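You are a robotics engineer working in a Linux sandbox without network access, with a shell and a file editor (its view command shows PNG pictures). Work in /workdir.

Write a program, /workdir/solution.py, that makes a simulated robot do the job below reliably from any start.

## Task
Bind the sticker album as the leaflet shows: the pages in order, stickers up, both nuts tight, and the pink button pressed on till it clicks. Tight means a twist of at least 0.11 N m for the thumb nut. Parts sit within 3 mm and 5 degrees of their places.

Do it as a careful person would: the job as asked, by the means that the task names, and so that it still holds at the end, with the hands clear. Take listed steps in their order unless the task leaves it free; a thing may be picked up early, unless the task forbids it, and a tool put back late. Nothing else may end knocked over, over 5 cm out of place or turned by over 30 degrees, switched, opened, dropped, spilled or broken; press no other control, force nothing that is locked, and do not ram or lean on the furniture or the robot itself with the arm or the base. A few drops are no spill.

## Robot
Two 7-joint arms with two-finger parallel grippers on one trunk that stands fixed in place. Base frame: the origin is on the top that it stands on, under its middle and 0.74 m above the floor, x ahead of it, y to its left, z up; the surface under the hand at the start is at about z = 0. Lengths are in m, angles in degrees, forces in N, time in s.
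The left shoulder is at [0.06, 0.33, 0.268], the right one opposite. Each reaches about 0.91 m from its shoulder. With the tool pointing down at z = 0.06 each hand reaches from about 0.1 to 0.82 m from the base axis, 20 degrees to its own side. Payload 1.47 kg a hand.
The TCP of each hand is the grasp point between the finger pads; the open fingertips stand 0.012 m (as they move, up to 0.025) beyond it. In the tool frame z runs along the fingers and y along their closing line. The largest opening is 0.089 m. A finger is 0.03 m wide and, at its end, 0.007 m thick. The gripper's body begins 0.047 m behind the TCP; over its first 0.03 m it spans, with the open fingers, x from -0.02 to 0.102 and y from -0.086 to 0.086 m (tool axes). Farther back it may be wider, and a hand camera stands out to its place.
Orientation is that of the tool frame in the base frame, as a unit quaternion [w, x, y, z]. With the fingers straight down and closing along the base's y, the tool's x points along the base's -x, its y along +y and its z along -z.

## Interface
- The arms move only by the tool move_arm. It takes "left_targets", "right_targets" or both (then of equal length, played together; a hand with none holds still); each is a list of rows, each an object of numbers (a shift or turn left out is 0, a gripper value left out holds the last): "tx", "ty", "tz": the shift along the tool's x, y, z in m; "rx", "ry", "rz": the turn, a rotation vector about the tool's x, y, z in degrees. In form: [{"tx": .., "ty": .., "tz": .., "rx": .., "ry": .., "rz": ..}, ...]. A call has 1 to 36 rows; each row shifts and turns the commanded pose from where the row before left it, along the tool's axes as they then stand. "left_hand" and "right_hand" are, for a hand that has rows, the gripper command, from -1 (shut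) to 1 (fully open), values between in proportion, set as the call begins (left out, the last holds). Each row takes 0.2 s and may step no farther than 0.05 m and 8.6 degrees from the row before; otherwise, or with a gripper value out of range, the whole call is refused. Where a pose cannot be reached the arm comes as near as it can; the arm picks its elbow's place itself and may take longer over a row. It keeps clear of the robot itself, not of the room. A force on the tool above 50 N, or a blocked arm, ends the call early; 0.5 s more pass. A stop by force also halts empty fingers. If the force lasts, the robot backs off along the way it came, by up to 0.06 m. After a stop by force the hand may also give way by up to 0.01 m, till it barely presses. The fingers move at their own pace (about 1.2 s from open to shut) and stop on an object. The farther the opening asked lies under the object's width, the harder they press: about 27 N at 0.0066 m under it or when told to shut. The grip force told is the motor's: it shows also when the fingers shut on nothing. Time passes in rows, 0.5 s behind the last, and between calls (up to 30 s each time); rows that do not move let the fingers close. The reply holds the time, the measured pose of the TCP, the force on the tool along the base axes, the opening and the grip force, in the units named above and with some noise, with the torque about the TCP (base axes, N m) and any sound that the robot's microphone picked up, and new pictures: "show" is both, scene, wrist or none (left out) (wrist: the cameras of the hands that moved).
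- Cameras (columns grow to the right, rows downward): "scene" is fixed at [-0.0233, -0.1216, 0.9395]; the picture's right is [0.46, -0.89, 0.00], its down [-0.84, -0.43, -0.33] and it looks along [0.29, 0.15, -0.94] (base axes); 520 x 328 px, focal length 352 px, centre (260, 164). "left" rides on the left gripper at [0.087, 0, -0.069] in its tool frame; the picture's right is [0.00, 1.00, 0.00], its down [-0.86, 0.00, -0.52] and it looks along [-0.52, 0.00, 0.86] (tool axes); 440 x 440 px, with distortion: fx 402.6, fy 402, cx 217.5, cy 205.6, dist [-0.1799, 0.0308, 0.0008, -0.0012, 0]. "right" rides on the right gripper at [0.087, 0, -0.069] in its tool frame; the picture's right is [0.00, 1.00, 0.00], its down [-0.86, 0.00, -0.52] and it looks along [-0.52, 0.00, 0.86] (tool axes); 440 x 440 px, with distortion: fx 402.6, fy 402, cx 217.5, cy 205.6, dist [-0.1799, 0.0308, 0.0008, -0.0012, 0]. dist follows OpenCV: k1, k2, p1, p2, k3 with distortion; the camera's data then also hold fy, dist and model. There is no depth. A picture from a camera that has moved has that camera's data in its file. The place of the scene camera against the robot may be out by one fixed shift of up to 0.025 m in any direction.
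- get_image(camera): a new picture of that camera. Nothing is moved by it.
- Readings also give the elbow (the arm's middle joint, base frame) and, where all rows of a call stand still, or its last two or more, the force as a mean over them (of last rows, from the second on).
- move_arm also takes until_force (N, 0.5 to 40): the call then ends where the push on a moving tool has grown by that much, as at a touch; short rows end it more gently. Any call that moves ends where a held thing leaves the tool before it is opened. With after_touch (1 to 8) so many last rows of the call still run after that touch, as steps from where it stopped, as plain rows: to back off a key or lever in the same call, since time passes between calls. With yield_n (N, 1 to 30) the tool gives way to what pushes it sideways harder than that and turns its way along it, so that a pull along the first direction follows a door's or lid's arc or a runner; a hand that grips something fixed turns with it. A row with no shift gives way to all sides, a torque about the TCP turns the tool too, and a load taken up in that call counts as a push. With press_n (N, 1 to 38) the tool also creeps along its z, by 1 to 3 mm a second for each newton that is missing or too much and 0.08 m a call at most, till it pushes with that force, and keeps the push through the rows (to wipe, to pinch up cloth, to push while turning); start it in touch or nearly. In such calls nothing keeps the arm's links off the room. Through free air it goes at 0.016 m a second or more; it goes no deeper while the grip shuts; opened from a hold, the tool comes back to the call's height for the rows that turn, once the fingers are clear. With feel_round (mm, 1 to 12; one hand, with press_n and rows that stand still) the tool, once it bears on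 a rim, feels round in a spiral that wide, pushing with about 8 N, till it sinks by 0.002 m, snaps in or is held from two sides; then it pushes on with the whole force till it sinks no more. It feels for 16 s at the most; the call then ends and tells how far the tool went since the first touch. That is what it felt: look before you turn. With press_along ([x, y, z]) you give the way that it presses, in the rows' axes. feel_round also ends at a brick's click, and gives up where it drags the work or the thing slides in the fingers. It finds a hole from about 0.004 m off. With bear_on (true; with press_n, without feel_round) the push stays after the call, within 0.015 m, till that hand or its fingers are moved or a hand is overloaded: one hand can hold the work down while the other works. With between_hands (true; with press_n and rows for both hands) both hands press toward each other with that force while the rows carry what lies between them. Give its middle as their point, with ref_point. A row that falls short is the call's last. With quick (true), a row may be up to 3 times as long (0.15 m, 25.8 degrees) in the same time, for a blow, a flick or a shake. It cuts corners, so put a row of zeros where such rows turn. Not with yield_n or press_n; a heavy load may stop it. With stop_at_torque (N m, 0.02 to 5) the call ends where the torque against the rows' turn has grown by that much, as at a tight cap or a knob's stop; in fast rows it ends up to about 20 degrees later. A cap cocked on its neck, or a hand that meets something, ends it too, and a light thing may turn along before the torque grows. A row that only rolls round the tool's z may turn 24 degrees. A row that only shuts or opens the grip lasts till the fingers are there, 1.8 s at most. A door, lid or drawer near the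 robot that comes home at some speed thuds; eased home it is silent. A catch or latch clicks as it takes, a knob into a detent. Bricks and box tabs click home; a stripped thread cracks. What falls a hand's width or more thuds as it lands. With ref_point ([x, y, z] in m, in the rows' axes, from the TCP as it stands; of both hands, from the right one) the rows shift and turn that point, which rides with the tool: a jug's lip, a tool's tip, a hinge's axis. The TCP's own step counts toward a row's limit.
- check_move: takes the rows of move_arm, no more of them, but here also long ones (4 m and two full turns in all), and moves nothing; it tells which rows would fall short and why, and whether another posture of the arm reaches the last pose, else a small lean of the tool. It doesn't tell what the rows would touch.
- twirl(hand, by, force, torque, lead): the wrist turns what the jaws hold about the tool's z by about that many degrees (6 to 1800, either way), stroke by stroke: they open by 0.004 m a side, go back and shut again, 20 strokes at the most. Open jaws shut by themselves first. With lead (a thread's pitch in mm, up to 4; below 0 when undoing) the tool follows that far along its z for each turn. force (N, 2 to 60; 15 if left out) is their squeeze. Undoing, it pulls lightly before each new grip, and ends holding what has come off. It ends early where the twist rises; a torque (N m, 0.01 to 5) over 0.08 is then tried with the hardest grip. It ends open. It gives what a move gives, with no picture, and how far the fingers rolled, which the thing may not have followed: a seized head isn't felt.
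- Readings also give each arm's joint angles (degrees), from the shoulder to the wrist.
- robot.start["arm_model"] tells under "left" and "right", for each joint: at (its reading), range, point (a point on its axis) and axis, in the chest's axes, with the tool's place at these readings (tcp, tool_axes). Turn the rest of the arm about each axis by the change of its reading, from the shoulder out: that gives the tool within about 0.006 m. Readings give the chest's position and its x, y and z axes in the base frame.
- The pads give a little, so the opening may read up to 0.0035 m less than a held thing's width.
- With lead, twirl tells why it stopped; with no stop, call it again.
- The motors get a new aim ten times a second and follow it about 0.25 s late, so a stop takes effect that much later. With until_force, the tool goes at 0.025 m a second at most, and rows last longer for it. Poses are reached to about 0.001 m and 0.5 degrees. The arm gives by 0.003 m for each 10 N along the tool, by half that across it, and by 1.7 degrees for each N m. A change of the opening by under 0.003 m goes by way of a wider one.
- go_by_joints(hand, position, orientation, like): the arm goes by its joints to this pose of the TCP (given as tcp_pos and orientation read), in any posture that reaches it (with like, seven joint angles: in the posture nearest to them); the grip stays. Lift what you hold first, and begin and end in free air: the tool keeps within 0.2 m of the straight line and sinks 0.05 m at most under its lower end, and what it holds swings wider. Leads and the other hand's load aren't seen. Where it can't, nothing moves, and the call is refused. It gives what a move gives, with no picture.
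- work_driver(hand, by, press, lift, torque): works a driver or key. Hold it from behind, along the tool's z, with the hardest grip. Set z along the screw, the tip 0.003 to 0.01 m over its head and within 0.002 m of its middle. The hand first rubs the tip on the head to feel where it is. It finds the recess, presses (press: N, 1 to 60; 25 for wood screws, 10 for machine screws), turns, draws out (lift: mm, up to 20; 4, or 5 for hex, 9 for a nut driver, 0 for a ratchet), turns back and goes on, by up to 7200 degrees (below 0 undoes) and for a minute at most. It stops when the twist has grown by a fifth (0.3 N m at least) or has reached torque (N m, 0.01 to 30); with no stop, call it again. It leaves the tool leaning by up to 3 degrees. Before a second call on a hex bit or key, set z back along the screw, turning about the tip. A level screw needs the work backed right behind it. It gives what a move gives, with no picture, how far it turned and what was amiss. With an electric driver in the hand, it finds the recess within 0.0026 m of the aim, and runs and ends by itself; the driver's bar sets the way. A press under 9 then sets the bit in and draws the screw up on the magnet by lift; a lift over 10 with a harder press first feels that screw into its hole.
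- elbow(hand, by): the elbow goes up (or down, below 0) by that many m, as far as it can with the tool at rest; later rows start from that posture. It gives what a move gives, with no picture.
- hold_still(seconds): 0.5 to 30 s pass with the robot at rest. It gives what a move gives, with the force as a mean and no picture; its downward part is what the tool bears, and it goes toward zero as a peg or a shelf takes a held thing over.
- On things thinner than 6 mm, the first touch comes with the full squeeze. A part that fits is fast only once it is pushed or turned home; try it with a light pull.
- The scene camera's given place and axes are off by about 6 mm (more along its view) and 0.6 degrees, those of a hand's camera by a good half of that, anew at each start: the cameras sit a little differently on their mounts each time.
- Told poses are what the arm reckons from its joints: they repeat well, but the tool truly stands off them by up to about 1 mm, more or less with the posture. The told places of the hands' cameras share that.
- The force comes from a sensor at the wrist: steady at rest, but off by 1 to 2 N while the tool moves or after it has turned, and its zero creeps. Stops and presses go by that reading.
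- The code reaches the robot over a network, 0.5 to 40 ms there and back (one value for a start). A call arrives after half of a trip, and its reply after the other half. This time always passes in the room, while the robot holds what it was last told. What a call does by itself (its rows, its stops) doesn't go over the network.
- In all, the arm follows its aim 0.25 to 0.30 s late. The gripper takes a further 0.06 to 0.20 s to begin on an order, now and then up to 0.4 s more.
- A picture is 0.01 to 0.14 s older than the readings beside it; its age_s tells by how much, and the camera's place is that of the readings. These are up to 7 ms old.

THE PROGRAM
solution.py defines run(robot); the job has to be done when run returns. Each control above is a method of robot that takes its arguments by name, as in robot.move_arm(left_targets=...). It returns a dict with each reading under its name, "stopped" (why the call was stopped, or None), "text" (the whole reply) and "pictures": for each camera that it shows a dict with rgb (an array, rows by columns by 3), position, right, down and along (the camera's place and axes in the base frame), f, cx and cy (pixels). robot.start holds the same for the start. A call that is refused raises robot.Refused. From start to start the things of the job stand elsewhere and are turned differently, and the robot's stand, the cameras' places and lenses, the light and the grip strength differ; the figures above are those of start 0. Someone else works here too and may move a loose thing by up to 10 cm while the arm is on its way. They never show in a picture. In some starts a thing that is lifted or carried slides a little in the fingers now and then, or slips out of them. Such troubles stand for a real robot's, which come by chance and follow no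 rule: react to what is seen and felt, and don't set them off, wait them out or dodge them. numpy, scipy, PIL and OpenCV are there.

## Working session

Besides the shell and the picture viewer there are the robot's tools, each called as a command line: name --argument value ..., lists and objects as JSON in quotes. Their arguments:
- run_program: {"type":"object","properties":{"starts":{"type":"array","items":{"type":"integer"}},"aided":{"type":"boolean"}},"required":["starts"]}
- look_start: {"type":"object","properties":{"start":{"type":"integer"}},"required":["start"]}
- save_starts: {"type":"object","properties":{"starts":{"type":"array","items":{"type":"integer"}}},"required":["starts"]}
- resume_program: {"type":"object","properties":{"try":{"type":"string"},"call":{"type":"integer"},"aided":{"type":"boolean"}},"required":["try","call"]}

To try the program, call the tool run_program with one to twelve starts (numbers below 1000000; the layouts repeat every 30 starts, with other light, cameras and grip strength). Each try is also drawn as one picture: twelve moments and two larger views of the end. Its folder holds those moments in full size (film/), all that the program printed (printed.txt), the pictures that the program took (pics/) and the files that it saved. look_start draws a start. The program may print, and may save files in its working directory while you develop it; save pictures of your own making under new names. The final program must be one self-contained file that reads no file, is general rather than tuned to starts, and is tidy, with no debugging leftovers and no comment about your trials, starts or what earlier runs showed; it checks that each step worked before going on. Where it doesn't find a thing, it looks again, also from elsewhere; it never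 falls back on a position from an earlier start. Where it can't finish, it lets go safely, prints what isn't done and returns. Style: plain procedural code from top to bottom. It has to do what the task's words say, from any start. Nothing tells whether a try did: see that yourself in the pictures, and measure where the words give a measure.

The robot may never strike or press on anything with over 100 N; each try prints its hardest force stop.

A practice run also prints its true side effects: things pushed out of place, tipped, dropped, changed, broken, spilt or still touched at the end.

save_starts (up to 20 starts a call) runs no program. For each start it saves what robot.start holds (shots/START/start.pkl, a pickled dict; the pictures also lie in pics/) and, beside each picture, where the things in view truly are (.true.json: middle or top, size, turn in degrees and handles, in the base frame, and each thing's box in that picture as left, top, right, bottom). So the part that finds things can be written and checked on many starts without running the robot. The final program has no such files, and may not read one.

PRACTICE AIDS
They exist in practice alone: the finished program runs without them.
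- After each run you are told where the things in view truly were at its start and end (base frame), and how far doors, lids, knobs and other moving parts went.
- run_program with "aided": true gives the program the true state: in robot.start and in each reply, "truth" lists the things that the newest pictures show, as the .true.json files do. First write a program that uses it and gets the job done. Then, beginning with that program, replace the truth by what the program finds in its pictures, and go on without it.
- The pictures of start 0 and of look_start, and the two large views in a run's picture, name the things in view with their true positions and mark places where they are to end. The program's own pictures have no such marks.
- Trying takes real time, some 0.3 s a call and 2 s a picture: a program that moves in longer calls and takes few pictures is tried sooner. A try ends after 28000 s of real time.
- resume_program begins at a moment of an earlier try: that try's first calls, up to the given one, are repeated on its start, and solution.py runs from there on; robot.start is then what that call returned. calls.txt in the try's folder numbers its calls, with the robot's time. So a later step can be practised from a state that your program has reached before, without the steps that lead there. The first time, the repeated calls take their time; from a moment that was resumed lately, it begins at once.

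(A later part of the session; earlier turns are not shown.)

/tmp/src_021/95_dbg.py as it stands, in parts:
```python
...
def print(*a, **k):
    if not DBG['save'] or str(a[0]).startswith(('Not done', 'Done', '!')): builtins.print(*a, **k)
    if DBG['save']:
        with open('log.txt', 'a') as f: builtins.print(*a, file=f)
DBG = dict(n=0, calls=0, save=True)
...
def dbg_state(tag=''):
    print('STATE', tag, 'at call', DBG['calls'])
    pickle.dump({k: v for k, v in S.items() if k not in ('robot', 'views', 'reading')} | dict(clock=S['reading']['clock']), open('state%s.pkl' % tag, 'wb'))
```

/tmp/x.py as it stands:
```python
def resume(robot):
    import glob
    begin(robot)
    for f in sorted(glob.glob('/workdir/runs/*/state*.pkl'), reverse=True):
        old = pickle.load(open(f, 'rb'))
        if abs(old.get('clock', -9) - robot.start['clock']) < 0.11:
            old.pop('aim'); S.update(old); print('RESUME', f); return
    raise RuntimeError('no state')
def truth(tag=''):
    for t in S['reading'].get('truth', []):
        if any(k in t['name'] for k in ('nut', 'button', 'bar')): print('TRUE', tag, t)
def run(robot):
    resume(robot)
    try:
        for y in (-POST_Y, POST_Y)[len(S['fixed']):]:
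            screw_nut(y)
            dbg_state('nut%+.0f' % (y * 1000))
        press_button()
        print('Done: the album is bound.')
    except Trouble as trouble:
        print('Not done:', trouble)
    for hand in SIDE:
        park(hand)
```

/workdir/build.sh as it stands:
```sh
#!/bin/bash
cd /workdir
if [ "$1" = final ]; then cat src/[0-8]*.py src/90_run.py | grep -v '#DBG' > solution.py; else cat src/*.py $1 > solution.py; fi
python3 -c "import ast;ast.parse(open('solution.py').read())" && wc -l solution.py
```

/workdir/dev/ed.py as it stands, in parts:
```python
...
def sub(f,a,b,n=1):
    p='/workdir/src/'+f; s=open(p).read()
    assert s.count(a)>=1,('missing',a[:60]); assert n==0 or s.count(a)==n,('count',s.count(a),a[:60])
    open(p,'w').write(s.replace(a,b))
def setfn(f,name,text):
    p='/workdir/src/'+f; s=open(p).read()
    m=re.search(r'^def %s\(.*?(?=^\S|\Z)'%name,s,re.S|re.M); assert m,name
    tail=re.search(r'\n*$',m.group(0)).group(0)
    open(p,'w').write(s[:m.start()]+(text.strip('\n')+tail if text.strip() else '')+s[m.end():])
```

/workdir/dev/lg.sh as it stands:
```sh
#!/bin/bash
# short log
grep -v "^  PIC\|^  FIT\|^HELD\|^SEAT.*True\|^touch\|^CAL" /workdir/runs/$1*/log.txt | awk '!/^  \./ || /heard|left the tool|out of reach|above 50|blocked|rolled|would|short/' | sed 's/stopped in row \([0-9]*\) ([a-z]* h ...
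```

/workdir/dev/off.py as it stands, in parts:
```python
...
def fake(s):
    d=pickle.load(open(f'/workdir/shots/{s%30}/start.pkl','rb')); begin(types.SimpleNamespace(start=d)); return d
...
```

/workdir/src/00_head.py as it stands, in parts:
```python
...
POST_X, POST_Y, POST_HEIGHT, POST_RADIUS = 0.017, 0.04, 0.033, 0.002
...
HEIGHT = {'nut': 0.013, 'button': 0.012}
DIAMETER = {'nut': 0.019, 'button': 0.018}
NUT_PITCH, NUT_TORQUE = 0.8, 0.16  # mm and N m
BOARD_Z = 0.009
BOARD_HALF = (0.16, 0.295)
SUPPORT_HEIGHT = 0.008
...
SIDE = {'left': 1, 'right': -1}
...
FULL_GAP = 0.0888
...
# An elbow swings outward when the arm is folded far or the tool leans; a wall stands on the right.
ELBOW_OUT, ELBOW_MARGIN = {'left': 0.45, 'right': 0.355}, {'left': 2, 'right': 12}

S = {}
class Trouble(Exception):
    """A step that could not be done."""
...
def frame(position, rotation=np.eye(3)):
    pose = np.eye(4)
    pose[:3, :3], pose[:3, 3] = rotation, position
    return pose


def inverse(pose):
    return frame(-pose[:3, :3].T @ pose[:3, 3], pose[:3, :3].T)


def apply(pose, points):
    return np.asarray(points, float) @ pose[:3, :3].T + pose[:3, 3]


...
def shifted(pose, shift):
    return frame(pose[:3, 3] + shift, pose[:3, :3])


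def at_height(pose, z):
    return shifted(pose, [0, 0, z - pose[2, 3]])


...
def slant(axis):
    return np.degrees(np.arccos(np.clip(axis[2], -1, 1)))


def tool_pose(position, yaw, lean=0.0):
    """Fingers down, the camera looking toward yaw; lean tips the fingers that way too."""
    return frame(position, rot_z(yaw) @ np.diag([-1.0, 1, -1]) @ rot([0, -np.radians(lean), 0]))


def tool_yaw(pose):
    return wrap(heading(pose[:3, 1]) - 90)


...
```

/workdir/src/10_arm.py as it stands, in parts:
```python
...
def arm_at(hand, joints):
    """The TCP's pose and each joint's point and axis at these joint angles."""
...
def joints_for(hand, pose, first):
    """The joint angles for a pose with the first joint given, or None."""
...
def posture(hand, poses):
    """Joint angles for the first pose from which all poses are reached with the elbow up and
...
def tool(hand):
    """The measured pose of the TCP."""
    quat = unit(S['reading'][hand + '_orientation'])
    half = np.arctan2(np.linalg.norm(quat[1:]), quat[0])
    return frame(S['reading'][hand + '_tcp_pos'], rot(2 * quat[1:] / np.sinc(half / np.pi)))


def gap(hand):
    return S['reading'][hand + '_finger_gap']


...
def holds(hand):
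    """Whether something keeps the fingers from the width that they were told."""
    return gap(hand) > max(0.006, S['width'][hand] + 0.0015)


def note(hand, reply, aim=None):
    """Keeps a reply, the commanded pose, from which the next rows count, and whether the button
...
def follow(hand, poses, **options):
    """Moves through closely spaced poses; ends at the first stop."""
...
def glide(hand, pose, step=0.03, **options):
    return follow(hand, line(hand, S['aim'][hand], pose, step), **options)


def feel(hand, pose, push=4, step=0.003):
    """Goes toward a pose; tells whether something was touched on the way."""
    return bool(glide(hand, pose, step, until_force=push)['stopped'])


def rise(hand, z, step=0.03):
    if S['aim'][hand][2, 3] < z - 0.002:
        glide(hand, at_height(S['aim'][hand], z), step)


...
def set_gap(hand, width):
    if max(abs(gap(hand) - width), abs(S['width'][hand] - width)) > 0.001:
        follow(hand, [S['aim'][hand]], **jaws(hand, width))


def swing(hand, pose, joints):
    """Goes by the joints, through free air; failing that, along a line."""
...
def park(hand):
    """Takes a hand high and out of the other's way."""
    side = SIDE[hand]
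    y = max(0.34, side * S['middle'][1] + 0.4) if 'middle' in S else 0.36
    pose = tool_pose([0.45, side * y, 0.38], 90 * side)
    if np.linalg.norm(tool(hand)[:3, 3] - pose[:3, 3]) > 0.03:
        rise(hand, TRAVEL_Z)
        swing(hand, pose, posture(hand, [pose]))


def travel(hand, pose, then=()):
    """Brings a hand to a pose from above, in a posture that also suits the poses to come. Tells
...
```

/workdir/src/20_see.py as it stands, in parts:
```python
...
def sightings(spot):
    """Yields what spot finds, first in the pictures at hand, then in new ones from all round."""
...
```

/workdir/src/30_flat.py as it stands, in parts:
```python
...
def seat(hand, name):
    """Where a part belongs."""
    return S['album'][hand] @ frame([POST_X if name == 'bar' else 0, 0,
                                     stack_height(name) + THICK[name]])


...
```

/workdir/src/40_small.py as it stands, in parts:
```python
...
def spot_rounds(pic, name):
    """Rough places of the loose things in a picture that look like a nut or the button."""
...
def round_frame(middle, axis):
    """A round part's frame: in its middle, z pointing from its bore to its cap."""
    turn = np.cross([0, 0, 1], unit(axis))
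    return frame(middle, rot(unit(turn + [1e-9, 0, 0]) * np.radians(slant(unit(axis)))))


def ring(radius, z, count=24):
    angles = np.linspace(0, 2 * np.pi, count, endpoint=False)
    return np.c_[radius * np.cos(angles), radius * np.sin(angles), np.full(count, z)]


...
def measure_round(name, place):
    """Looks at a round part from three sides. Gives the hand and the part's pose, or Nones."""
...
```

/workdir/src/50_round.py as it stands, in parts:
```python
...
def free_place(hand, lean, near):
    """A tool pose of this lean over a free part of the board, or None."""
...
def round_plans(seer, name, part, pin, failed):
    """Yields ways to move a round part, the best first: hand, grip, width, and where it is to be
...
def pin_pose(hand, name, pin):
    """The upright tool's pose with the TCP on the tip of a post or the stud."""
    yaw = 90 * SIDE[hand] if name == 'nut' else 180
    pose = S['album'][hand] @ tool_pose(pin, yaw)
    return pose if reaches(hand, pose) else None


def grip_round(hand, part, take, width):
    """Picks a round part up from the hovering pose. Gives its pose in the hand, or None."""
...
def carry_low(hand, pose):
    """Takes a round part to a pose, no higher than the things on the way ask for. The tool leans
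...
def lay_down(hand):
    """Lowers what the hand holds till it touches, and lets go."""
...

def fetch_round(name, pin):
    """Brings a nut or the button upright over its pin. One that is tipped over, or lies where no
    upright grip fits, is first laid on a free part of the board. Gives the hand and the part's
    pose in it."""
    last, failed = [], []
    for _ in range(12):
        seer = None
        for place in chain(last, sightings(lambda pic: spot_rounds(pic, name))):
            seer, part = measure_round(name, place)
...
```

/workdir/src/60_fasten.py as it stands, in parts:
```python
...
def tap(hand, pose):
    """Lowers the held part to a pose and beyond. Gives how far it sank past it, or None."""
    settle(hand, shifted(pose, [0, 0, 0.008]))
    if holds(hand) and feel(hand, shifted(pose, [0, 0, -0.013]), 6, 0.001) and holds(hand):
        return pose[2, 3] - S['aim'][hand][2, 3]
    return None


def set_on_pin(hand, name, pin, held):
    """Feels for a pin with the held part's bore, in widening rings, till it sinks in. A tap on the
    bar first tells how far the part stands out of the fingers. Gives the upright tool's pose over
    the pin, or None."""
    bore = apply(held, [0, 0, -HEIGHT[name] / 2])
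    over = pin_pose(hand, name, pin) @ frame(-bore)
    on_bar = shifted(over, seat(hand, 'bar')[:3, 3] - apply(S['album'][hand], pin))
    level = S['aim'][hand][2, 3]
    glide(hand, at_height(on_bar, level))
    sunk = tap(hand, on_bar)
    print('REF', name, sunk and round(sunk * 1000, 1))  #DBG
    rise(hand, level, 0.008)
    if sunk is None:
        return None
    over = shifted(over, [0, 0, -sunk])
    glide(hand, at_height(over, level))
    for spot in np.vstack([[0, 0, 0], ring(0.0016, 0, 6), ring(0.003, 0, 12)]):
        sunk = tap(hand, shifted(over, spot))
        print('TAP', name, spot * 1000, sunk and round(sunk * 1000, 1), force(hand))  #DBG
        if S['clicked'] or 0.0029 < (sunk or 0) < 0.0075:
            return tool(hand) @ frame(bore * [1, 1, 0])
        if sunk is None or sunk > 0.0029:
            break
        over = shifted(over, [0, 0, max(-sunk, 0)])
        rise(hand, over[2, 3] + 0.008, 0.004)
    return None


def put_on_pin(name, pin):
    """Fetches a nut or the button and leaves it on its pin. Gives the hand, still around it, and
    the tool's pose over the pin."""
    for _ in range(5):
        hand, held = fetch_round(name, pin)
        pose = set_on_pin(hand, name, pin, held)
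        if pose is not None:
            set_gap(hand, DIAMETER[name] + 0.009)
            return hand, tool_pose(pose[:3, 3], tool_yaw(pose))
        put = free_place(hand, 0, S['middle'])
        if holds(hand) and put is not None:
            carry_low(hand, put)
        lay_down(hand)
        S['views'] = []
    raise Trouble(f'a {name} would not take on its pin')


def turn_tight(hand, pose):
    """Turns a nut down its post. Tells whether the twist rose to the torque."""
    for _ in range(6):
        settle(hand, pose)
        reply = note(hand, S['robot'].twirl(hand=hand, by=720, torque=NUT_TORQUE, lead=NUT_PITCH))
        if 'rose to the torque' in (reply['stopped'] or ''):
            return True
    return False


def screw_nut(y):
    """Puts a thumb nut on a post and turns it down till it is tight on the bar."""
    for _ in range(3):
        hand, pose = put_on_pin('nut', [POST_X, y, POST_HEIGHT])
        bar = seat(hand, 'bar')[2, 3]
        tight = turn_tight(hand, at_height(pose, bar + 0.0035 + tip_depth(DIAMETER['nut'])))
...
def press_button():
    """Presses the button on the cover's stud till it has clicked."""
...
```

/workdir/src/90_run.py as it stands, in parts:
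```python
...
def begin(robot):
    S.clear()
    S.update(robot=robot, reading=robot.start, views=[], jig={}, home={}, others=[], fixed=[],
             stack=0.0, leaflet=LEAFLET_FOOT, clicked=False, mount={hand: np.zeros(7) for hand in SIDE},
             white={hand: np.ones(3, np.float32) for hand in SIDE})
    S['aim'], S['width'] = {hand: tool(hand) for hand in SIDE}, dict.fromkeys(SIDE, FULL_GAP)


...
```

View /workdir/runs/033_start258/film.png

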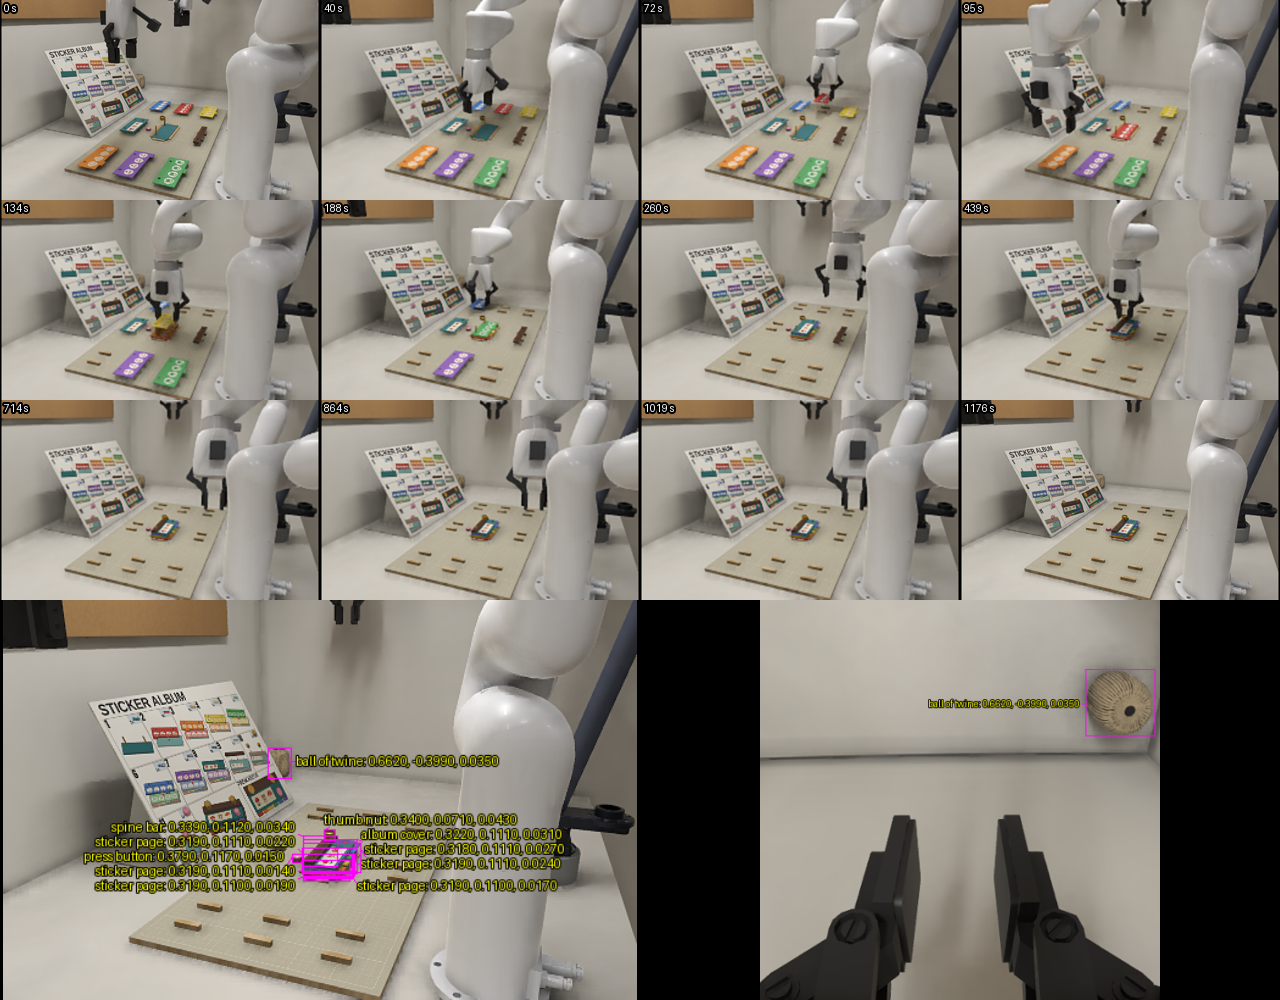

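```bash
cd /workdir && python3 - <<'E'
import re,glob,numpy as np
d=[]
for f in sorted(glob.glob('runs/03[013]*/log.txt')):
    ref=None
    for l in open(f):
        m=re.search(r' F \[([-0-9.]+), ([-0-9.]+), ([-0-9.]+)\] g([0-9.]+)',l)
        if not m: continue
        z=float(m.group(3))
        if ' set_on_pin<put_on_pin' in l: ref=z
        elif ' rise<set_on_pin' in l and ref is not None and float(m.group(4))>15: d.append(z-ref)
d=np.array(d); print(len(d), d.mean(), d.std(), np.sort(d)[:6], np.sort(d)[-4:])
E
cat dev/ed.py; cat dev/off.py; cat dev/t11.py; cat dev/drop.py
```

```text
127 -0.31732283464566935 0.618239115908407 [-1.7 -1.6 -1.6 -1.6 -1.5 -1.5] [0.6 0.7 0.8 1.2]
import sys,re
def sub(f,a,b,n=1):
    p='/workdir/src/'+f; s=open(p).read()
    assert s.count(a)>=1,('missing',a[:60]); assert n==0 or s.count(a)==n,('count',s.count(a),a[:60])
    open(p,'w').write(s.replace(a,b))
def setfn(f,name,text):
    p='/workdir/src/'+f; s=open(p).read()
    m=re.search(r'^def %s\(.*?(?=^\S|\Z)'%name,s,re.S|re.M); assert m,name
    tail=re.search(r'\n*$',m.group(0)).group(0)
    open(p,'w').write(s[:m.start()]+(text.strip('\n')+tail if text.strip() else '')+s[m.end():])
import sys,pickle,types,json,glob; sys.path.insert(0,'/workdir')
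import numpy as np, cv2
from PIL import Image
src=''.join(open(f).read() for f in sorted(glob.glob('/workdir/src/*.py')))
exec(src); DBG['save']=False
def fake(s):
    d=pickle.load(open(f'/workdir/shots/{s%30}/start.pkl','rb')); begin(types.SimpleNamespace(start=d)); return d
def getpic(run,n):
    p=pickle.load(open(glob.glob(f'/workdir/runs/{run}*/p{n:03d}.pkl')[0],'rb'))
    S.update({k:v for k,v in p.pop('S').items() if v is not None})
    return prepare(p,p['hand'],p['tool'],p['gap'])
exec(open('/workdir/dev/off.py').read())
import time, io, contextlib
for s,mid,p in ((18,(0.322,0.111),(0.0775,0.2345)),(19,(0.322,0.061),(0.078,-0.048)),(19,(0.322,0.061),(0.224,0.211)),(5,(0.372,0.111),(0.093,0.217)),(15,(0.322,0.061),(0.09,0.223)),(19,(0.322,0.061),(0.0775,-0.2345)),(19,(0.322,0.061),(0.09,0.0))):
    fake(s); S['middle']=np.r_[mid,0.0127]; S['album']=dict.fromkeys(SIDE,frame(S['middle'])); S['stack']=0.024
    S['home']={i:frame(S['middle']+[x,y,0]) for i,(x,y) in enumerate([(x,y) for x in (-.097,.003,.103) for y in (-.225,.225)]+[(.11,0),(-.115,0)])}
    p=np.r_[p,0.0065]; p[2]+=floor_at(p); t0=time.time()
    print(s,p*1000,{hd:[(round(tool_yaw(v)),round(np.linalg.norm(v[:2,3]-p[:2])*1000)) for v in close_views(hd,p)] for hd in hands_for(p)})
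    seer=next(hd for hd in hands_for(p) if len(list(close_views(hd,p)))>1)
    g=round_plans(seer,'nut',round_frame(p,[0,0,1]),[POST_X,POST_Y,POST_HEIGHT],[])
    for _ in range(3): next(g,None)
    print('   %.1fs'%(time.time()-t0))

_thread = thread_flat
DROPPED = set()
def thread_flat(hand, name, held):
    if name in DROPPED: return _thread(hand, name, held)
    DROPPED.add(name)
    rng = np.random.default_rng(int(S['reading']['clock'] * 10) + SEED)
    over = at_height(S['album'][hand], S['album'][hand][2, 3] + POST_HEIGHT + THICK[name] + 0.014) @ inverse(held)
    rise(hand, over[2, 3], 0.01)
    way = (S['aim'][hand][:3, 3] - over[:3, 3]) * [1, 1, 0]
    d = min(rng.uniform(0, 0.115), 0.7 * np.linalg.norm(way) * rng.uniform(0.2, 1) if name in ('cover', 'bar') else 1)
    if holds(hand): carry(hand, shifted(over, unit(way) * d))
    print('DROP', name, 'at %.0f' % (d * 1000), (unit(way) * d * 1000).round())
    if holds(hand): set_gap(hand, gap(hand) + 0.007)
SEED = 0
def screw_nut(y): raise Trouble('flats only')
```

```bash
cd /workdir && python3 - <<'E'
exec(open('dev/ed.py').read())
sub('00_head.py',"ELBOW_OUT, ELBOW_MARGIN = {'left': 0.45, 'right': 0.355}, {'left': 2, 'right': 12}\n",
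"ELBOW_OUT, ELBOW_MARGIN = {'left': 0.45, 'right': 0.355}, {'left': 2, 'right': 12}\n"
"# The first joint of a parked arm turns the shoulder's housing out of the other arm's way.\n"
"PARKED_FIRST = {'left': 90, 'right': 0}\n")
sub('10_arm.py',"swing(hand, pose, posture(hand, [pose]))","swing(hand, pose, joints_for(hand, pose, PARKED_FIRST[hand]))")
setfn('10_arm.py','force','''
def load(hand):
    """The weight that the tool bears at rest."""
    return -note(hand, S['robot'].hold_still(seconds=0.5), S['aim'][hand])[hand + '_wrist_force'][2]
''')
setfn('50_round.py','fetch_round','''
def pick_round(seer, name, part, pin, failed):
    """Picks a round part up by the best plan that an arm can follow. Gives the hand, the part's
    pose in it or None, and where the plan lays it down."""
    for hand, take, width, put in round_plans(seer, name, part, pin, failed):
        shift = S['jig'][hand][:3, 3] - S['jig'][seer][:3, 3]
        set_gap(hand, width + 0.009)
        if travel(hand, shifted(take, shift + [0, 0, 0.045]), [take]):
            return hand, grip_round(hand, shifted(part, shift), shifted(take, shift), width), put
    return seer, None, None
''')
s=open('src/40_small.py').read().rstrip('\n')+'''


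def find_round(name, places):
    """Looks for a nut or the button, first at these places. Gives the hand that measured it and
    the part's pose."""
    for place in chain(places, sightings(lambda pic: spot_rounds(pic, name))):
        seer, part = measure_round(name, place)
        if seer:
            if min(slant(part[:3, 2]), slant(-part[:3, 2])) < 14:
                part = round_frame(part[:3, 3], part[:3, 2] * [0, 0, 1])
            S['leaflet'] = max(S['leaflet'], part[0, 3] - S['middle'][0] + 0.008)
            return seer, part
    raise Trouble(f'a {name} was not found')
'''
open('src/40_small.py','w').write(s)
setfn('60_fasten.py','set_on_pin','''
def set_on_pin(hand, name, pin, held):
    """Feels for a pin with the held part's bore, in widening rings, till it sinks in or has caught.
    A tap on the bar first tells how far the part has slid out of the fingers. Gives the tool's
    pose over the pin, or None."""
    bore = apply(held, [0, 0, -HEIGHT[name] / 2])
    over = pin_pose(hand, name, pin) @ frame(-bore)
    on_bar = shifted(over, seat(hand, 'bar')[:3, 3] - apply(S['album'][hand], pin))
    level = S['aim'][hand][2, 3]
    glide(hand, at_height(on_bar, level))
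    sunk = tap(hand, on_bar)
    print('REF', name, sunk and round(sunk * 1000, 1))  #DBG
    rise(hand, level, 0.008)
    if sunk is None or sunk < -0.005:
        return None
    over = shifted(over, [0, 0, -sunk])
    glide(hand, at_height(over, level))
    free = load(hand)
    for spot in np.vstack([[0, 0, 0], ring(0.0016, 0, 6), ring(0.003, 0, 12)]):
        sunk = tap(hand, shifted(over, spot))
        print('TAP', name, spot * 1000, sunk and round(sunk * 1000, 1))  #DBG
        if not S['clicked'] and not 0.0029 < (sunk or 0) < 0.0075:
            if sunk is None:
                break
            over, touch = shifted(over, [0, 0, max(-sunk, 0)]), S['aim'][hand]
            rise(hand, touch[2, 3] + 0.005, 0.004)
            print('LOAD %.1f' % (load(hand) - free))  #DBG
            if load(hand) < free + CAUGHT_LOAD:
                if sunk > 0.0029:
                    break
                rise(hand, over[2, 3] + 0.008, 0.004)
                continue
            feel(hand, touch, 6, 0.001)
        return tool(hand) @ frame(bore * [1, 1, 0])
    return None
''')
setfn('60_fasten.py','put_on_pin','''
def put_on_pin(name, pin):
    """Fetches a nut or the button and leaves it on its pin. One that is tipped over, lies where no
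    upright grip fits, or will not go on, is laid on a free part of the board and taken anew. Gives
    the hand, open over the part, and its upright pose there."""
    places, failed = [], []
    for _ in range(16):
        hand, part = find_round(name, places)
        places, local = [part[:3, 3]], apply(inverse(S['album'][hand]), part[:3, 3])
        if np.linalg.norm(local[:2] - pin[:2]) < 0.004 and slant(part[:3, 2]) < 45:
            print('ON PIN', name, local * 1000)  #DBG
            pose = pin_pose(hand, name, local)
            set_gap(hand, DIAMETER[name] + 0.009)
            if pose is None or not travel(hand, shifted(pose, [0, 0, 0.045])):
                break
            return hand, pose
        hand, held, put = pick_round(hand, name, part, pin, failed)
        if held is None:
            failed.append(hand)
            continue
        if put is None and carry_low(hand, shifted(pin_pose(hand, name, pin), [0, 0, 0.04])):
            pose = set_on_pin(hand, name, pin, held)
            if pose is not None:
                set_gap(hand, DIAMETER[name] + 0.009)
                return hand, tool_pose(pose[:3, 3], tool_yaw(pose))
            places, put = [apply(S['album'][hand], pin)], free_place(hand, 0, S['middle'])
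        if put is not None and holds(hand) and carry_low(hand, put):
            places = [apply(put, held[:3, 3]) * [1, 1, 0] + [0, 0, BOARD_Z + 0.007]]
        lay_down(hand)
        S['views'] = []
    raise Trouble(f'a {name} could not be set on its pin')
''')
sub('00_head.py',"NUT_PITCH, NUT_TORQUE = 0.8, 0.16  # mm and N m\n","NUT_PITCH, NUT_TORQUE = 0.8, 0.16  # mm and N m\nCAUGHT_LOAD = 1.3  # N; more than this hangs on a nut only once the album does\n")
E
grep -n "force(" src/*.py; cat > dev/res.py <<'E'
def resume(robot, f=None):
    import glob
    begin(robot)
    for f in [f] if f else sorted(glob.glob('/workdir/runs/*/state*.pkl'), reverse=True):
        old = pickle.load(open(f, 'rb'))
        if 'FORCE' in globals() or abs(old.get('clock', -9) - robot.start['clock']) < 0.11:
            old.pop('aim'); old.setdefault('width', {h: gap(h) for h in SIDE}); S.update(old); print('RESUME', f); return
    raise RuntimeError('no state')
E
python3 - <<'E'
exec(open('/workdir/dev/off.py').read())
for s in range(0,30,3):
    fake(s)
    for hand in SIDE:
        for y in (0.34,0.36,0.41,0.46,0.52,0.56):
            j=joints_for(hand,tool_pose([0.45,SIDE[hand]*y,0.38],90*SIDE[hand]),PARKED_FIRST[hand])
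            if j is None or (s==0): print(s,hand,y,None if j is None else (j.round(), arm_at(hand,j)[1][3].round(2)))
E
cat dev/res.py dev/x3.py > /tmp/x.py; ./build.sh /tmp/x.py
```

```text
0 left 0.34 (array([  90.,   46., -125.,  106.,   37.,  102., -127.]), array([0.1 , 0.14, 0.49]))
0 left 0.36 (array([  90.,   43., -125.,  106.,   34.,  100., -127.]), array([0.1 , 0.15, 0.5 ]))
0 left 0.41 (array([  90.,   35., -125.,  106.,   28.,   95., -128.]), array([0.1 , 0.19, 0.53]))
0 left 0.46 (array([  90.,   26., -125.,  104.,   21.,   92., -128.]), array([0.1 , 0.23, 0.54]))
0 left 0.52 (array([  90.,   15., -125.,  100.,   12.,   89., -127.]), array([0.1 , 0.28, 0.56]))
0 left 0.56 (array([  90.,    8., -125.,   96.,    6.,   88., -126.]), array([0.1 , 0.32, 0.56]))
0 right 0.34 (array([  0., -16.,  -1., 109.,  -0.,  88., -91.]), array([ 0.03, -0.33,  0.56]))
0 right 0.36 (array([  0., -16.,  -4., 108.,  -1.,  88., -93.]), array([ 0.03, -0.33,  0.56]))
0 right 0.41 (array([  0., -15., -10., 107.,  -2.,  87., -99.]), array([ 0.03, -0.34,  0.56]))
0 right 0.46 (array([   0.,  -13.,  -16.,  105.,   -3.,   87., -105.]), array([ 0.04, -0.34,  0.56]))
0 right 0.52 (array([   0.,   -9.,  -23.,  101.,   -3.,   87., -113.]), array([ 0.06, -0.35,  0.56]))
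0 right 0.56 (array([   0.,   -5.,  -29.,   97.,   -2.,   88., -119.]), array([ 0.08, -0.36,  0.56]))
1693 solution.py
```

```bash
cd /workdir && python3 - <<'E'
exec(open('dev/ed.py').read())
sub('00_head.py',"PARKED_FIRST = {'left': 90, 'right': 0}\n","PARKED_FIRST, PARKED_Y = {'left': 90, 'right': 0}, {'left': 0.56, 'right': 0.34}\n")
sub('10_arm.py',"""    y = max(0.34, side * S['middle'][1] + 0.4) if 'middle' in S else 0.36
    pose = tool_pose([0.45, side * y, 0.38], 90 * side)""","""    y = max(PARKED_Y[hand], side * S['middle'][1] + 0.4 if 'middle' in S else 0)
    pose = tool_pose([0.47, side * y, 0.38], 90 * side)""")
sub('60_fasten.py',"""        if not S['clicked'] and not 0.0029 < (sunk or 0) < 0.0075:
            if sunk is None:
                break
            over, touch = shifted(over, [0, 0, max(-sunk, 0)]), S['aim'][hand]
            rise(hand, touch[2, 3] + 0.005, 0.004)
            print('LOAD %.1f' % (load(hand) - free))  #DBG
            if load(hand) < free + CAUGHT_LOAD:
                if sunk > 0.0029:
                    break
                rise(hand, over[2, 3] + 0.008, 0.004)
                continue
            feel(hand, touch, 6, 0.001)
        return tool(hand) @ frame(bore * [1, 1, 0])
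""","""        if S['clicked'] or sunk is not None and (0.0029 < sunk < 0.0075 or has_caught(hand, free)):
            return tool(hand) @ frame(bore * [1, 1, 0])
        if sunk is None or sunk > 0.0029:
            break
        over = shifted(over, [0, 0, max(-sunk, 0)])
        rise(hand, over[2, 3] + 0.008, 0.004)
""")
sub('60_fasten.py',"def set_on_pin(",'''def has_caught(hand, free):
    """Tells by a light pull whether the album hangs on the held part, and then eases it back."""
    touch = S['aim'][hand]
    rise(hand, touch[2, 3] + 0.005, 0.004)
    caught = load(hand) > free + CAUGHT_LOAD
    print('LOAD %.1f' % (-S['reading'][hand + '_wrist_force'][2] - free))  #DBG
    if caught:
        feel(hand, touch, 6, 0.001)
    return caught


def set_on_pin(''')
E
python3 - <<'E'
exec(open('/workdir/dev/off.py').read())
for s in range(0,30):
    fake(s)
    for hand,ys in (('left',(0.56,)),('right',(0.34,0.39))):
        for y in ys:
            j=joints_for(hand,tool_pose([0.47,SIDE[hand]*y,0.38],90*SIDE[hand]),PARKED_FIRST[hand])
            if j is None or (s==0): print(s,hand,y,None if j is None else (j.round(), arm_at(hand,j)[1][3].round(2)))
E
cat > dev/x7.py <<'E'
def run(robot):
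    resume(robot)
    try:
        for hand in SIDE: park(hand)
        for y in (-POST_Y, POST_Y)[len(S['fixed']):]:
            screw_nut(y)
            dbg_state('nut%+.0f' % (y * 1000))
        press_button()
        print('Done: the album is bound.')
    except Trouble as trouble:
        print('Not done:', trouble)
    for hand in SIDE:
        park(hand)
E
cat dev/res.py dev/x7.py > /tmp/x.py; ./build.sh /tmp/x.py; sed -n '250,258p' runs/033_start258/calls.txt | cut -c1-100; grep "^  \.255 " runs/033_start258/log.txt | cut -c1-80
```

```text
0 left 0.56 (array([  90.,    1., -120.,   93.,    1.,   88., -120.]), array([0.11, 0.35, 0.56]))
0 right 0.34 (array([  0., -12.,  -1., 105.,  -0.,  87., -91.]), array([ 0.05, -0.33,  0.57]))
0 right 0.39 (array([  0., -12.,  -7., 104.,  -1.,  87., -97.]), array([ 0.05, -0.34,  0.57]))
1698 solution.py
250 503.2 s twirl
251 504.4 s move_arm
252 505.6 s move_arm
253 506.9 s move_arm
254 510.6 s move_arm
255 511.3 s move_arm
256 513.3 s move_arm
257 514.3 s move_arm
258 516.1 s go_by_joints
  .255 511s l rise<press_on [339.3 70.5 99.7] y90 s0 e [-0.6 -0.  -0.3] F [0.1, 
```

resume_program --try "033_start258" --call 255 --aided true

```text
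start 258: the program ran to its end; ended at 902 s after 152 calls; force stops 0; side effects: none; picture: runs/034_start258/film.png
truly, at the start (base frame, m): sticker page middle [0.322, -0.114, 0.018], turned -90.0 degrees; sticker page middle [0.421, 0.336, 0.018], turned -90.0 degrees; sticker page middle [0.222, -0.114, 0.018], turned -90.0 degrees; sticker page middle [0.221, 0.336, 0.018], turned -90.0 degrees; sticker page middle [0.422, -0.114, 0.018], turned -90.0 degrees; sticker page middle [0.321, 0.336, 0.018], turned -90.0 degrees; album cover middle [0.432, 0.111, 0.021], turned -90.0 degrees; spine bar middle [0.207, 0.111, 0.02], turned -90.0 degrees; thumb nut middle [0.369, 0.013, 0.016], turned -83.0 degrees; press button middle [0.379, 0.117, 0.015], turned 101.0 degrees; album back middle [0.322, 0.111, 0.027], turned -90.0 degrees; cream project board middle [0.322, 0.111, 0.009], turned -90.0 degrees; sticker album leaflet middle [0.621, 0.01, 0.133], turned -91.0 degrees
truly, at the end (base frame, m): sticker page middle [0.319, 0.111, 0.014], turned -90.0 degrees; sticker page middle [0.319, 0.111, 0.017], turned -90.0 degrees; sticker page middle [0.319, 0.111, 0.019], turned -90.0 degrees; sticker page middle [0.318, 0.111, 0.022], turned -90.0 degrees; sticker page middle [0.319, 0.111, 0.024], turned -90.0 degrees; sticker page middle [0.318, 0.111, 0.027], turned -90.0 degrees; album cover middle [0.322, 0.111, 0.031], turned -89.0 degrees; spine bar middle [0.339, 0.111, 0.034], turned -90.0 degrees; thumb nut middle [0.339, 0.071, 0.043], turned -154.0 degrees; thumb nut middle [0.339, 0.151, 0.043], turned -179.0 degrees; press button middle [0.311, 0.069, 0.037], turned 102.0 degrees; ball of twine middle [0.662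, -0.399, 0.035], turned 90.0 degrees
Done: the album is bound.
```

```bash
cd /workdir && dev/lg.sh 034_start258 170 | head -50; grep "swing<park" runs/034_start258/log.txt | cut -c1-140 | head; sed -n '/^PLAN nut/,/^ROUND/p' runs/034_start258/log.txt | head -16 | cut -c1-150
```

```text
RESUME /workdir/runs/033_start258/statenut-40.pkl
ROUND nut [5, 6, 7] [ 77.9 232.8   6.5] tilt 5 to 160 err 0.19 cost 13.5 next ((21.0), 52) [1.0, 1.0, 1.0]
PLAN nut 1.20 right yaw 105 lean 25 put 25 held [10.7  0.  20.9] left 0
LOW [] 37
ROUND nut [8, 9, 10] [317.5 265.4  15.6] tilt 2 to -38 err 0.09 cost -1.9 next ((9.0), 60) [1.0, 1.0, 1.0]
PLAN nut -4.75 left yaw 165 lean 0 put None held [-0.  -0.  19.4] left 0
LOW [] 15
REF nut 0.7
TAP nut [0. 0. 0.] 4.4
  .82 696s l turn_tight<screw_nut [339.0 151.6 64.7] y90 s0 e None F [0.3, 0.1, -0.2] g28.9/0 el0.32 J4,7=157,-60 J5,6=2,31 fingers rolled: 720.0 ; strokes: 6
  .88 749s l turn_tight<screw_nut [339.2 151.5 64.2] y90 s0 e None F [-0.6, -0.3, 0.2] g28.9/0 el0.32 J4,7=157,-60 J5,6=3,31 fingers rolled: 720.0 ; strokes: 6
  .95 804s l turn_tight<screw_nut [338.5 152.1 64.5] y90 s1 e None F [-0.2, -0.2, 0.1] g29.2/0 el0.32 J4,7=158,-59 J5,6=2,30 fingers rolled: 720.0 ; strokes: 6
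  .101 822s l turn_tight<screw_nut [339.6 151.5 65.3] y45 s0 e None F [0.0, 0.0, 0.2] g28.9/0 el0.32 J4,7=157,-103 J5,6=1,31 fingers rolled: 44.0 ; strokes: 2 ; stopped: 
HOME 0.0 False
STATE nut+40 at call 106
ROUND button [12, 13, 14] [380.1 117.1  15.7] tilt 2 to -128 err 0.10 cost -0.9 next ((14.3), 57) [1.0, 1.0, 1.0]
PLAN button -4.69 left yaw -180 lean 0 put None held [ 0.   0.  19.3] left 0
LOW [] 7
REF button 0.5
  .144 887s l feel<tap [312.4 69.3 56.3] y-180 s0 e [1.  0.1 0. ] F [0.3, 0.0, 0.4] g17.7/21 el0.29 J4,7=151,46 J5,6=0,30 heard: snap ; TOUCH
TAP button [0. 0. 0.] 4.8
HOME -0.4 True
Done: the album is bound.
  .2 516s l swing<park [470.0 560.3 380.4] y90 s0 e [0.  0.3 0.4] F [-0.1, 0.0, -0.1] g0.0/19 el0.35 J4,7=92,-121 J5,6=2,88 
  .6 525s l swing<park [470.6 560.1 379.4] y90 s0 e [ 0.6  0.1 -0.6] F [0.2, -0.3, -0.1] g88.7/0 el0.35 J4,7=93,-120 J5,6=2,88 
  .9 531s r swing<park [469.3 -340.3 380.1] y-90 s0 e [-0.7 -0.3  0.1] F [0.0, 0.9, -0.2] g88.7/0 el-0.33 J4,7=105,-91 J5,6=0,87 
  .14 544s l swing<park [469.8 560.5 379.8] y90 s0 e [-0.2  0.5 -0.2] F [-0.3, -0.2, -0.2] g88.7/0 el0.35 J4,7=92,-120 J5,6=2,88 
  .40 591s r swing<park [469.5 -340.1 380.3] y-90 s0 e [-0.5 -0.1  0.3] F [-0.7, 0.5, 2.2] g31.3/0 el-0.33 J4,7=105,-91 J5,6=-0,87 
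  .152 902s l swing<park [470.3 559.6 379.7] y90 s0 e [ 0.3 -0.4 -0.3] F [0.1, -0.2, 0.3] g0.0/18 el0.35 J4,7=93,-120 J5,6=1,88 
PLAN nut 1.20 right yaw 105 lean 25 put 25 held [10.7  0.  20.9] left 0
  .26 562s r set_gap<pick_round [207.5 183.3 126.7] y158 s0 e [-0.  -0.3  0.2] F [0.7, 1.4, 0.2] g27.5/0 el-0.20 J4,7=110,106 J5,6=-15,52 
  .27 563s r rise<travel [207.3 183.7 149.9] y158 s0 e [-0.2  0.1 -0.1] F [0.7, 1.1, -0.1] g27.5/0 el-0.21 J4,7=109,105 J5,6=-13,55 
  .28 564s r swing<travel [78.0 233.4 150.0] y105 s25 e [ 0.3 -0.2  0. ] F [0.8, 0.7, 0.7] g27.5/0 el-0.22 J4,7=126,150 J5,6=14,19 
  .29 566s r travel<pick_round [77.5 233.5 74.5] y105 s25 e [-0.2 -0.1 -0.5] F [0.4, 0.9, 0.6] g27.5/0 el-0.18 J4,7=128,146 J5,6=15,8 
  .30 567s r settle<grip_round [77.7 233.6 47.5] y105 s25 e [ 0.   0.  -0.5] F [0.7, 0.4, 0.7] g27.5/0 el-0.16 J4,7=128,145 J5,6=16,4 
  .31 569s r feel<grip_round [78.0 234.1 30.0] y105 s25 e [0.3 0.5 0. ] F [0.2, -0.1, 0.1] g27.5/0 el-0.15 J4,7=127,145 J5,6=16,2 
  .32 571s r set_gap<grip_round [78.0 234.2 30.2] y105 s25 e [0.3 0.6 0.2] F [0.3, 0.1, 0.4] g18.7/20 el-0.15 J4,7=127,145 J5,6=16,2 
  .33 572s r rise<grip_round [77.7 233.7 42.3] y105 s25 e [0.  0.1 0.1] F [-0.2, -0.4, -0.2] g18.7/20 el-0.16 J4,7=128,145 J5,6=16,3 
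  .34 574s r rise<carry_low [77.8 233.7 102.8] y105 s25 e [0.1 0.1 0.6] F [-0.2, -0.1, 0.0] g18.7/20 el-0.20 J4,7=128,147 J5,6=16,12 
LOW [] 37
  .35 582s r carry_low<put_on_pin [315.8 265.0 50.2] y-54 s25 e [ 0.5  0.  -0.1] F [-0.6, -0.9, -3.1] g18.7/20 el-0.06 J4,7=46,-40 J5,6=-44,90 
  .36 584s r feel<lay_down [315.8 265.3 39.2] y-54 s25 e [0.5 0.3 0. ] F [-0.1, -0.3, 0.4] g18.7/20 el-0.06 J4,7=45,-40 J5,6=-44,90 stopped in row 8 (
  .37 585s r set_gap<lay_down [315.7 265.3 39.2] y-54 s25 e [0.4 0.3 0. ] F [0.2, -0.1, 0.2] g31.3/0 el-0.06 J4,7=45,-40 J5,6=-44,90 
  .38 587s r rise<lay_down [315.3 264.8 69.4] y-54 s25 e [-0.  -0.2  0.2] F [0.2, 0.0, -0.2] g31.3/0 el-0.06 J4,7=45,-41 J5,6=-43,93 
  .39 588s r rise<park [315.8 264.7 150.5] y-54 s25 e [ 0.5 -0.3  0.5] F [0.1, -0.2, 0.2] g31.3/0 el-0.06 J4,7=32,-47 J5,6=-42,103 
```

View /workdir/runs/034_start258/film.png

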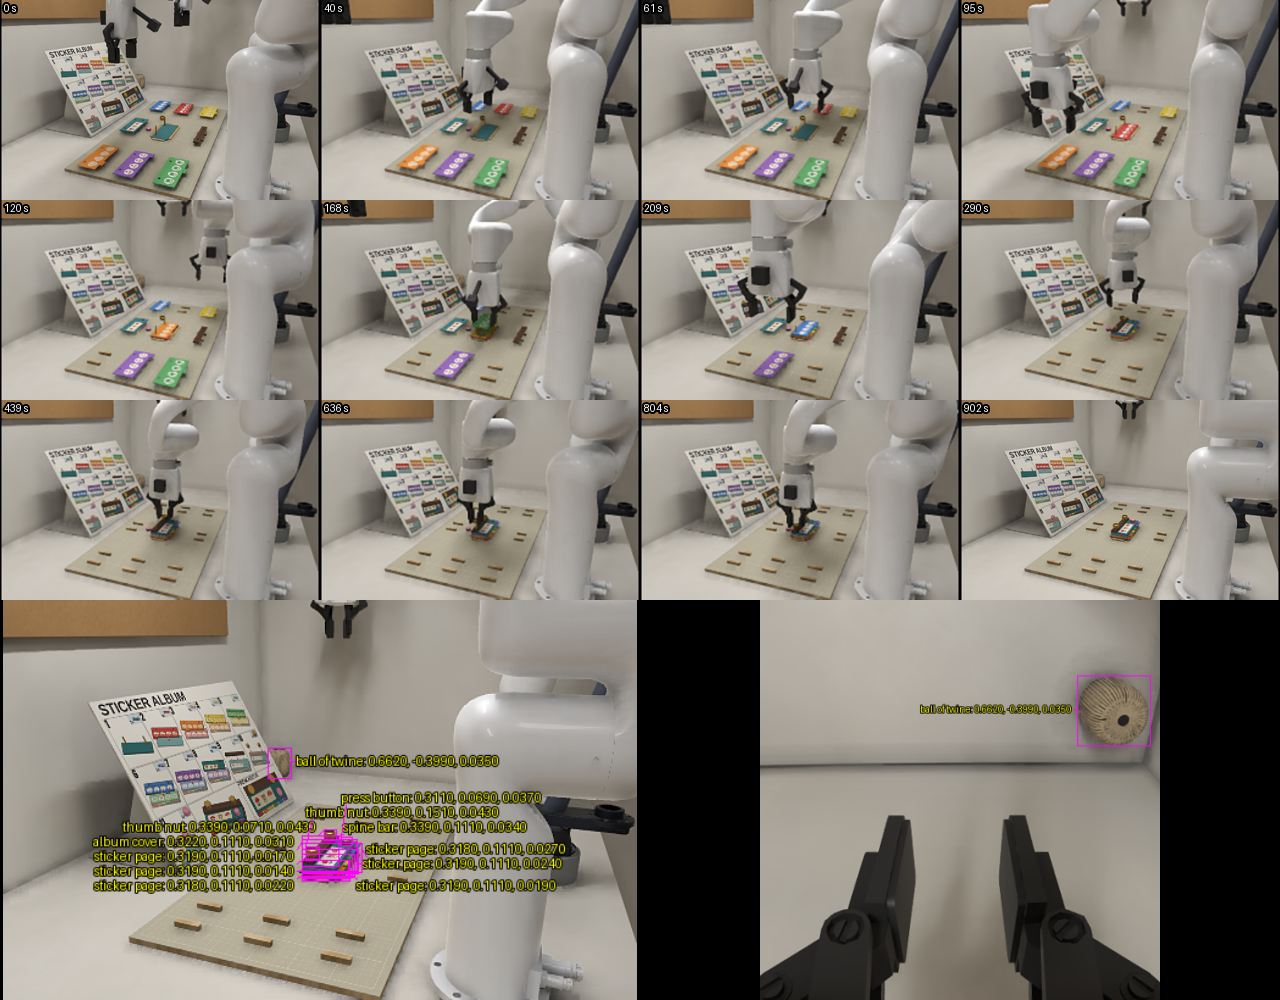

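resume_program --try "033_start266" --call 304 --aided true

```text
start 266: the program ran to its end; ended at 859 s after 90 calls; force stops 0; side effects: none; picture: runs/035_start266/film.png
truly, at the start (base frame, m): sticker page middle [0.372, -0.114, 0.018], turned -90.0 degrees; sticker page middle [0.471, 0.336, 0.018], turned -90.0 degrees; sticker page middle [0.272, -0.114, 0.018], turned -90.0 degrees; sticker page middle [0.271, 0.336, 0.018], turned -90.0 degrees; sticker page middle [0.472, -0.114, 0.018], turned -90.0 degrees; sticker page middle [0.371, 0.336, 0.018], turned -90.0 degrees; album cover middle [0.482, 0.111, 0.021], turned -90.0 degrees; spine bar middle [0.257, 0.111, 0.02], turned -90.0 degrees; thumb nut middle [0.5, -0.01, 0.016], turned -159.0 degrees; thumb nut middle [0.301, 0.14, 0.016], turned -92.0 degrees; press button middle [0.302, 0.057, 0.015], turned 59.0 degrees; album back middle [0.372, 0.111, 0.027], turned -90.0 degrees; cream project board middle [0.372, 0.111, 0.009], turned -90.0 degrees; sticker album leaflet middle [0.663, 0.195, 0.133], turned -89.0 degrees
truly, at the end (base frame, m): sticker page middle [0.369, 0.111, 0.014], turned -90.0 degrees; sticker page middle [0.369, 0.111, 0.017], turned -90.0 degrees; sticker page middle [0.368, 0.112, 0.019], turned -90.0 degrees; sticker page middle [0.368, 0.111, 0.022], turned -91.0 degrees; sticker page middle [0.369, 0.111, 0.024], turned -91.0 degrees; sticker page middle [0.369, 0.111, 0.027], turned -91.0 degrees; album cover middle [0.372, 0.111, 0.031], turned -91.0 degrees; spine bar middle [0.389, 0.111, 0.034], turned -91.0 degrees; thumb nut middle [0.39, 0.151, 0.043], turned 56.0 degrees; thumb nut middle [0.388, 0.071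, 0.043], turned 152.0 degrees; press button middle [0.36, 0.069, 0.037], turned 105.0 degrees; ball of twine middle [0.712, -0.399, 0.035], turned 90.0 degrees
Done: the album is bound.
```

```bash
cd /workdir && dev/lg.sh 035_start266 150 | head -30; cat > dev/x8.py <<'E'
FORCE = 1
def run(robot):
    resume(robot, '/workdir/runs/033_start266/statenut-40.pkl')
    S['width'] = dict(left=0.009, right=FULL_GAP)
    _find = find_round
    first = [1]
    def fr(name, places):
        if first and first.pop(): places = [apply(S['album']['left'], [POST_X, POST_Y, POST_HEIGHT])]
        return _find(name, places)
    globals()['find_round'] = fr
    try:
        screw_nut(POST_Y)
        press_button()
        print('Done: the album is bound.')
    except Trouble as trouble:
        print('Not done:', trouble)
    for hand in SIDE:
        park(hand)
E
cat dev/res.py dev/x8.py > /tmp/x.py; ./build.sh /tmp/x.py
```

```text
RESUME /workdir/runs/033_start266/statenut-40.pkl
ROUND nut [2, 3, 4] [447.3  72.2  15.1] tilt 1 to 25 err 0.08 cost -4.6 next ((13.2), 51) [1.0, 1.0, 1.0]
PLAN nut -4.58 left yaw -150 lean 0 put None held [ 0.   0.  19.9] left 0
LOW [] 20
REF nut -1.9
TAP nut [0. 0. 0.] 4.3
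  .38 674s l turn_tight<screw_nut [389.8 152.7 64.2] y90 s0 e None F [-0.2, 0.1, 0.2] g28.8/0 el0.30 J4,7=148,-62 J5,6=1,32 fingers rolled: 720.0 ; st
  .41 725s l turn_tight<screw_nut [389.5 152.7 64.4] y90 s1 e None F [0.5, 0.2, -0.1] g28.8/0 el0.31 J4,7=148,-62 J5,6=-0,33 fingers rolled: 720.0 ; s
  .44 776s l turn_tight<screw_nut [389.7 151.7 64.6] y90 s1 e None F [0.4, 0.2, 0.3] g28.8/0 el0.31 J4,7=148,-63 J5,6=2,32 fingers rolled: 720.0 ; str
  .46 790s l turn_tight<screw_nut [389.5 151.8 65.4] y67 s0 e None F [0.5, 0.5, 0.3] g28.8/0 el0.31 J4,7=148,-84 J5,6=0,32 fingers rolled: 11.0 ; stro
HOME 0.2 False
STATE nut+40 at call 51
ROUND button [5, 6, 7] [303.   57.3  15. ] tilt 1 to -62 err 0.08 cost -6.1 next ((11.0), 59) [1.0, 1.0, 1.0]
PLAN button -4.69 left yaw 135 lean 0 put None held [ 0.  0. 20.] left 0
LOW [] 10
REF button 0.1
  .82 845s l feel<tap [360.5 70.2 56.3] y-180 s0 e [-0.1  0.8  0. ] F [-0.5, 0.4, 0.8] g17.1/26 el0.29 J4,7=144,43 J5,6=-3,31 heard: snap ; TOUCH
TAP button [0. 0. 0.] 4.8
HOME -0.4 True
Done: the album is bound.
1703 solution.py
```

resume_program --try "033_start266" --call 373 --aided true

```text
start 266: the program ran to its end; ended at 1275 s after 408 calls; force stops 0; side effects: none; picture: runs/036_start266/film.png
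truly, at the start (base frame, m): sticker page middle [0.372, -0.114, 0.018], turned -90.0 degrees; sticker page middle [0.471, 0.336, 0.018], turned -90.0 degrees; sticker page middle [0.272, -0.114, 0.018], turned -90.0 degrees; sticker page middle [0.271, 0.336, 0.018], turned -90.0 degrees; sticker page middle [0.472, -0.114, 0.018], turned -90.0 degrees; sticker page middle [0.371, 0.336, 0.018], turned -90.0 degrees; album cover middle [0.482, 0.111, 0.021], turned -90.0 degrees; spine bar middle [0.257, 0.111, 0.02], turned -90.0 degrees; thumb nut middle [0.5, -0.01, 0.016], turned -159.0 degrees; thumb nut middle [0.301, 0.14, 0.016], turned -92.0 degrees; press button middle [0.302, 0.057, 0.015], turned 59.0 degrees; album back middle [0.372, 0.111, 0.027], turned -90.0 degrees; cream project board middle [0.372, 0.111, 0.009], turned -90.0 degrees; sticker album leaflet middle [0.663, 0.195, 0.133], turned -89.0 degrees
truly, at the end (base frame, m): sticker page middle [0.211, -0.065, 0.022], turned -64.0 degrees; sticker page middle [0.213, -0.065, 0.029], turned -64.0 degrees; sticker page middle [0.213, -0.065, 0.032], turned -64.0 degrees; album cover middle [0.217, -0.063, 0.036], turned -64.0 degrees; spine bar middle [0.232, -0.055, 0.035], turned -64.0 degrees; thumb nut middle [0.389, 0.126, 0.016], turned 37.0 degrees; thumb nut middle [0.251, -0.09, 0.044], turned 179.0 degrees; press button middle [0.23, 0.058, 0.015], turned 49.0 degrees; ball of twine middle [0.712, -0.399, 0.035], turned 90.0 degrees
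Not done: a nut could not be set on its pin
```

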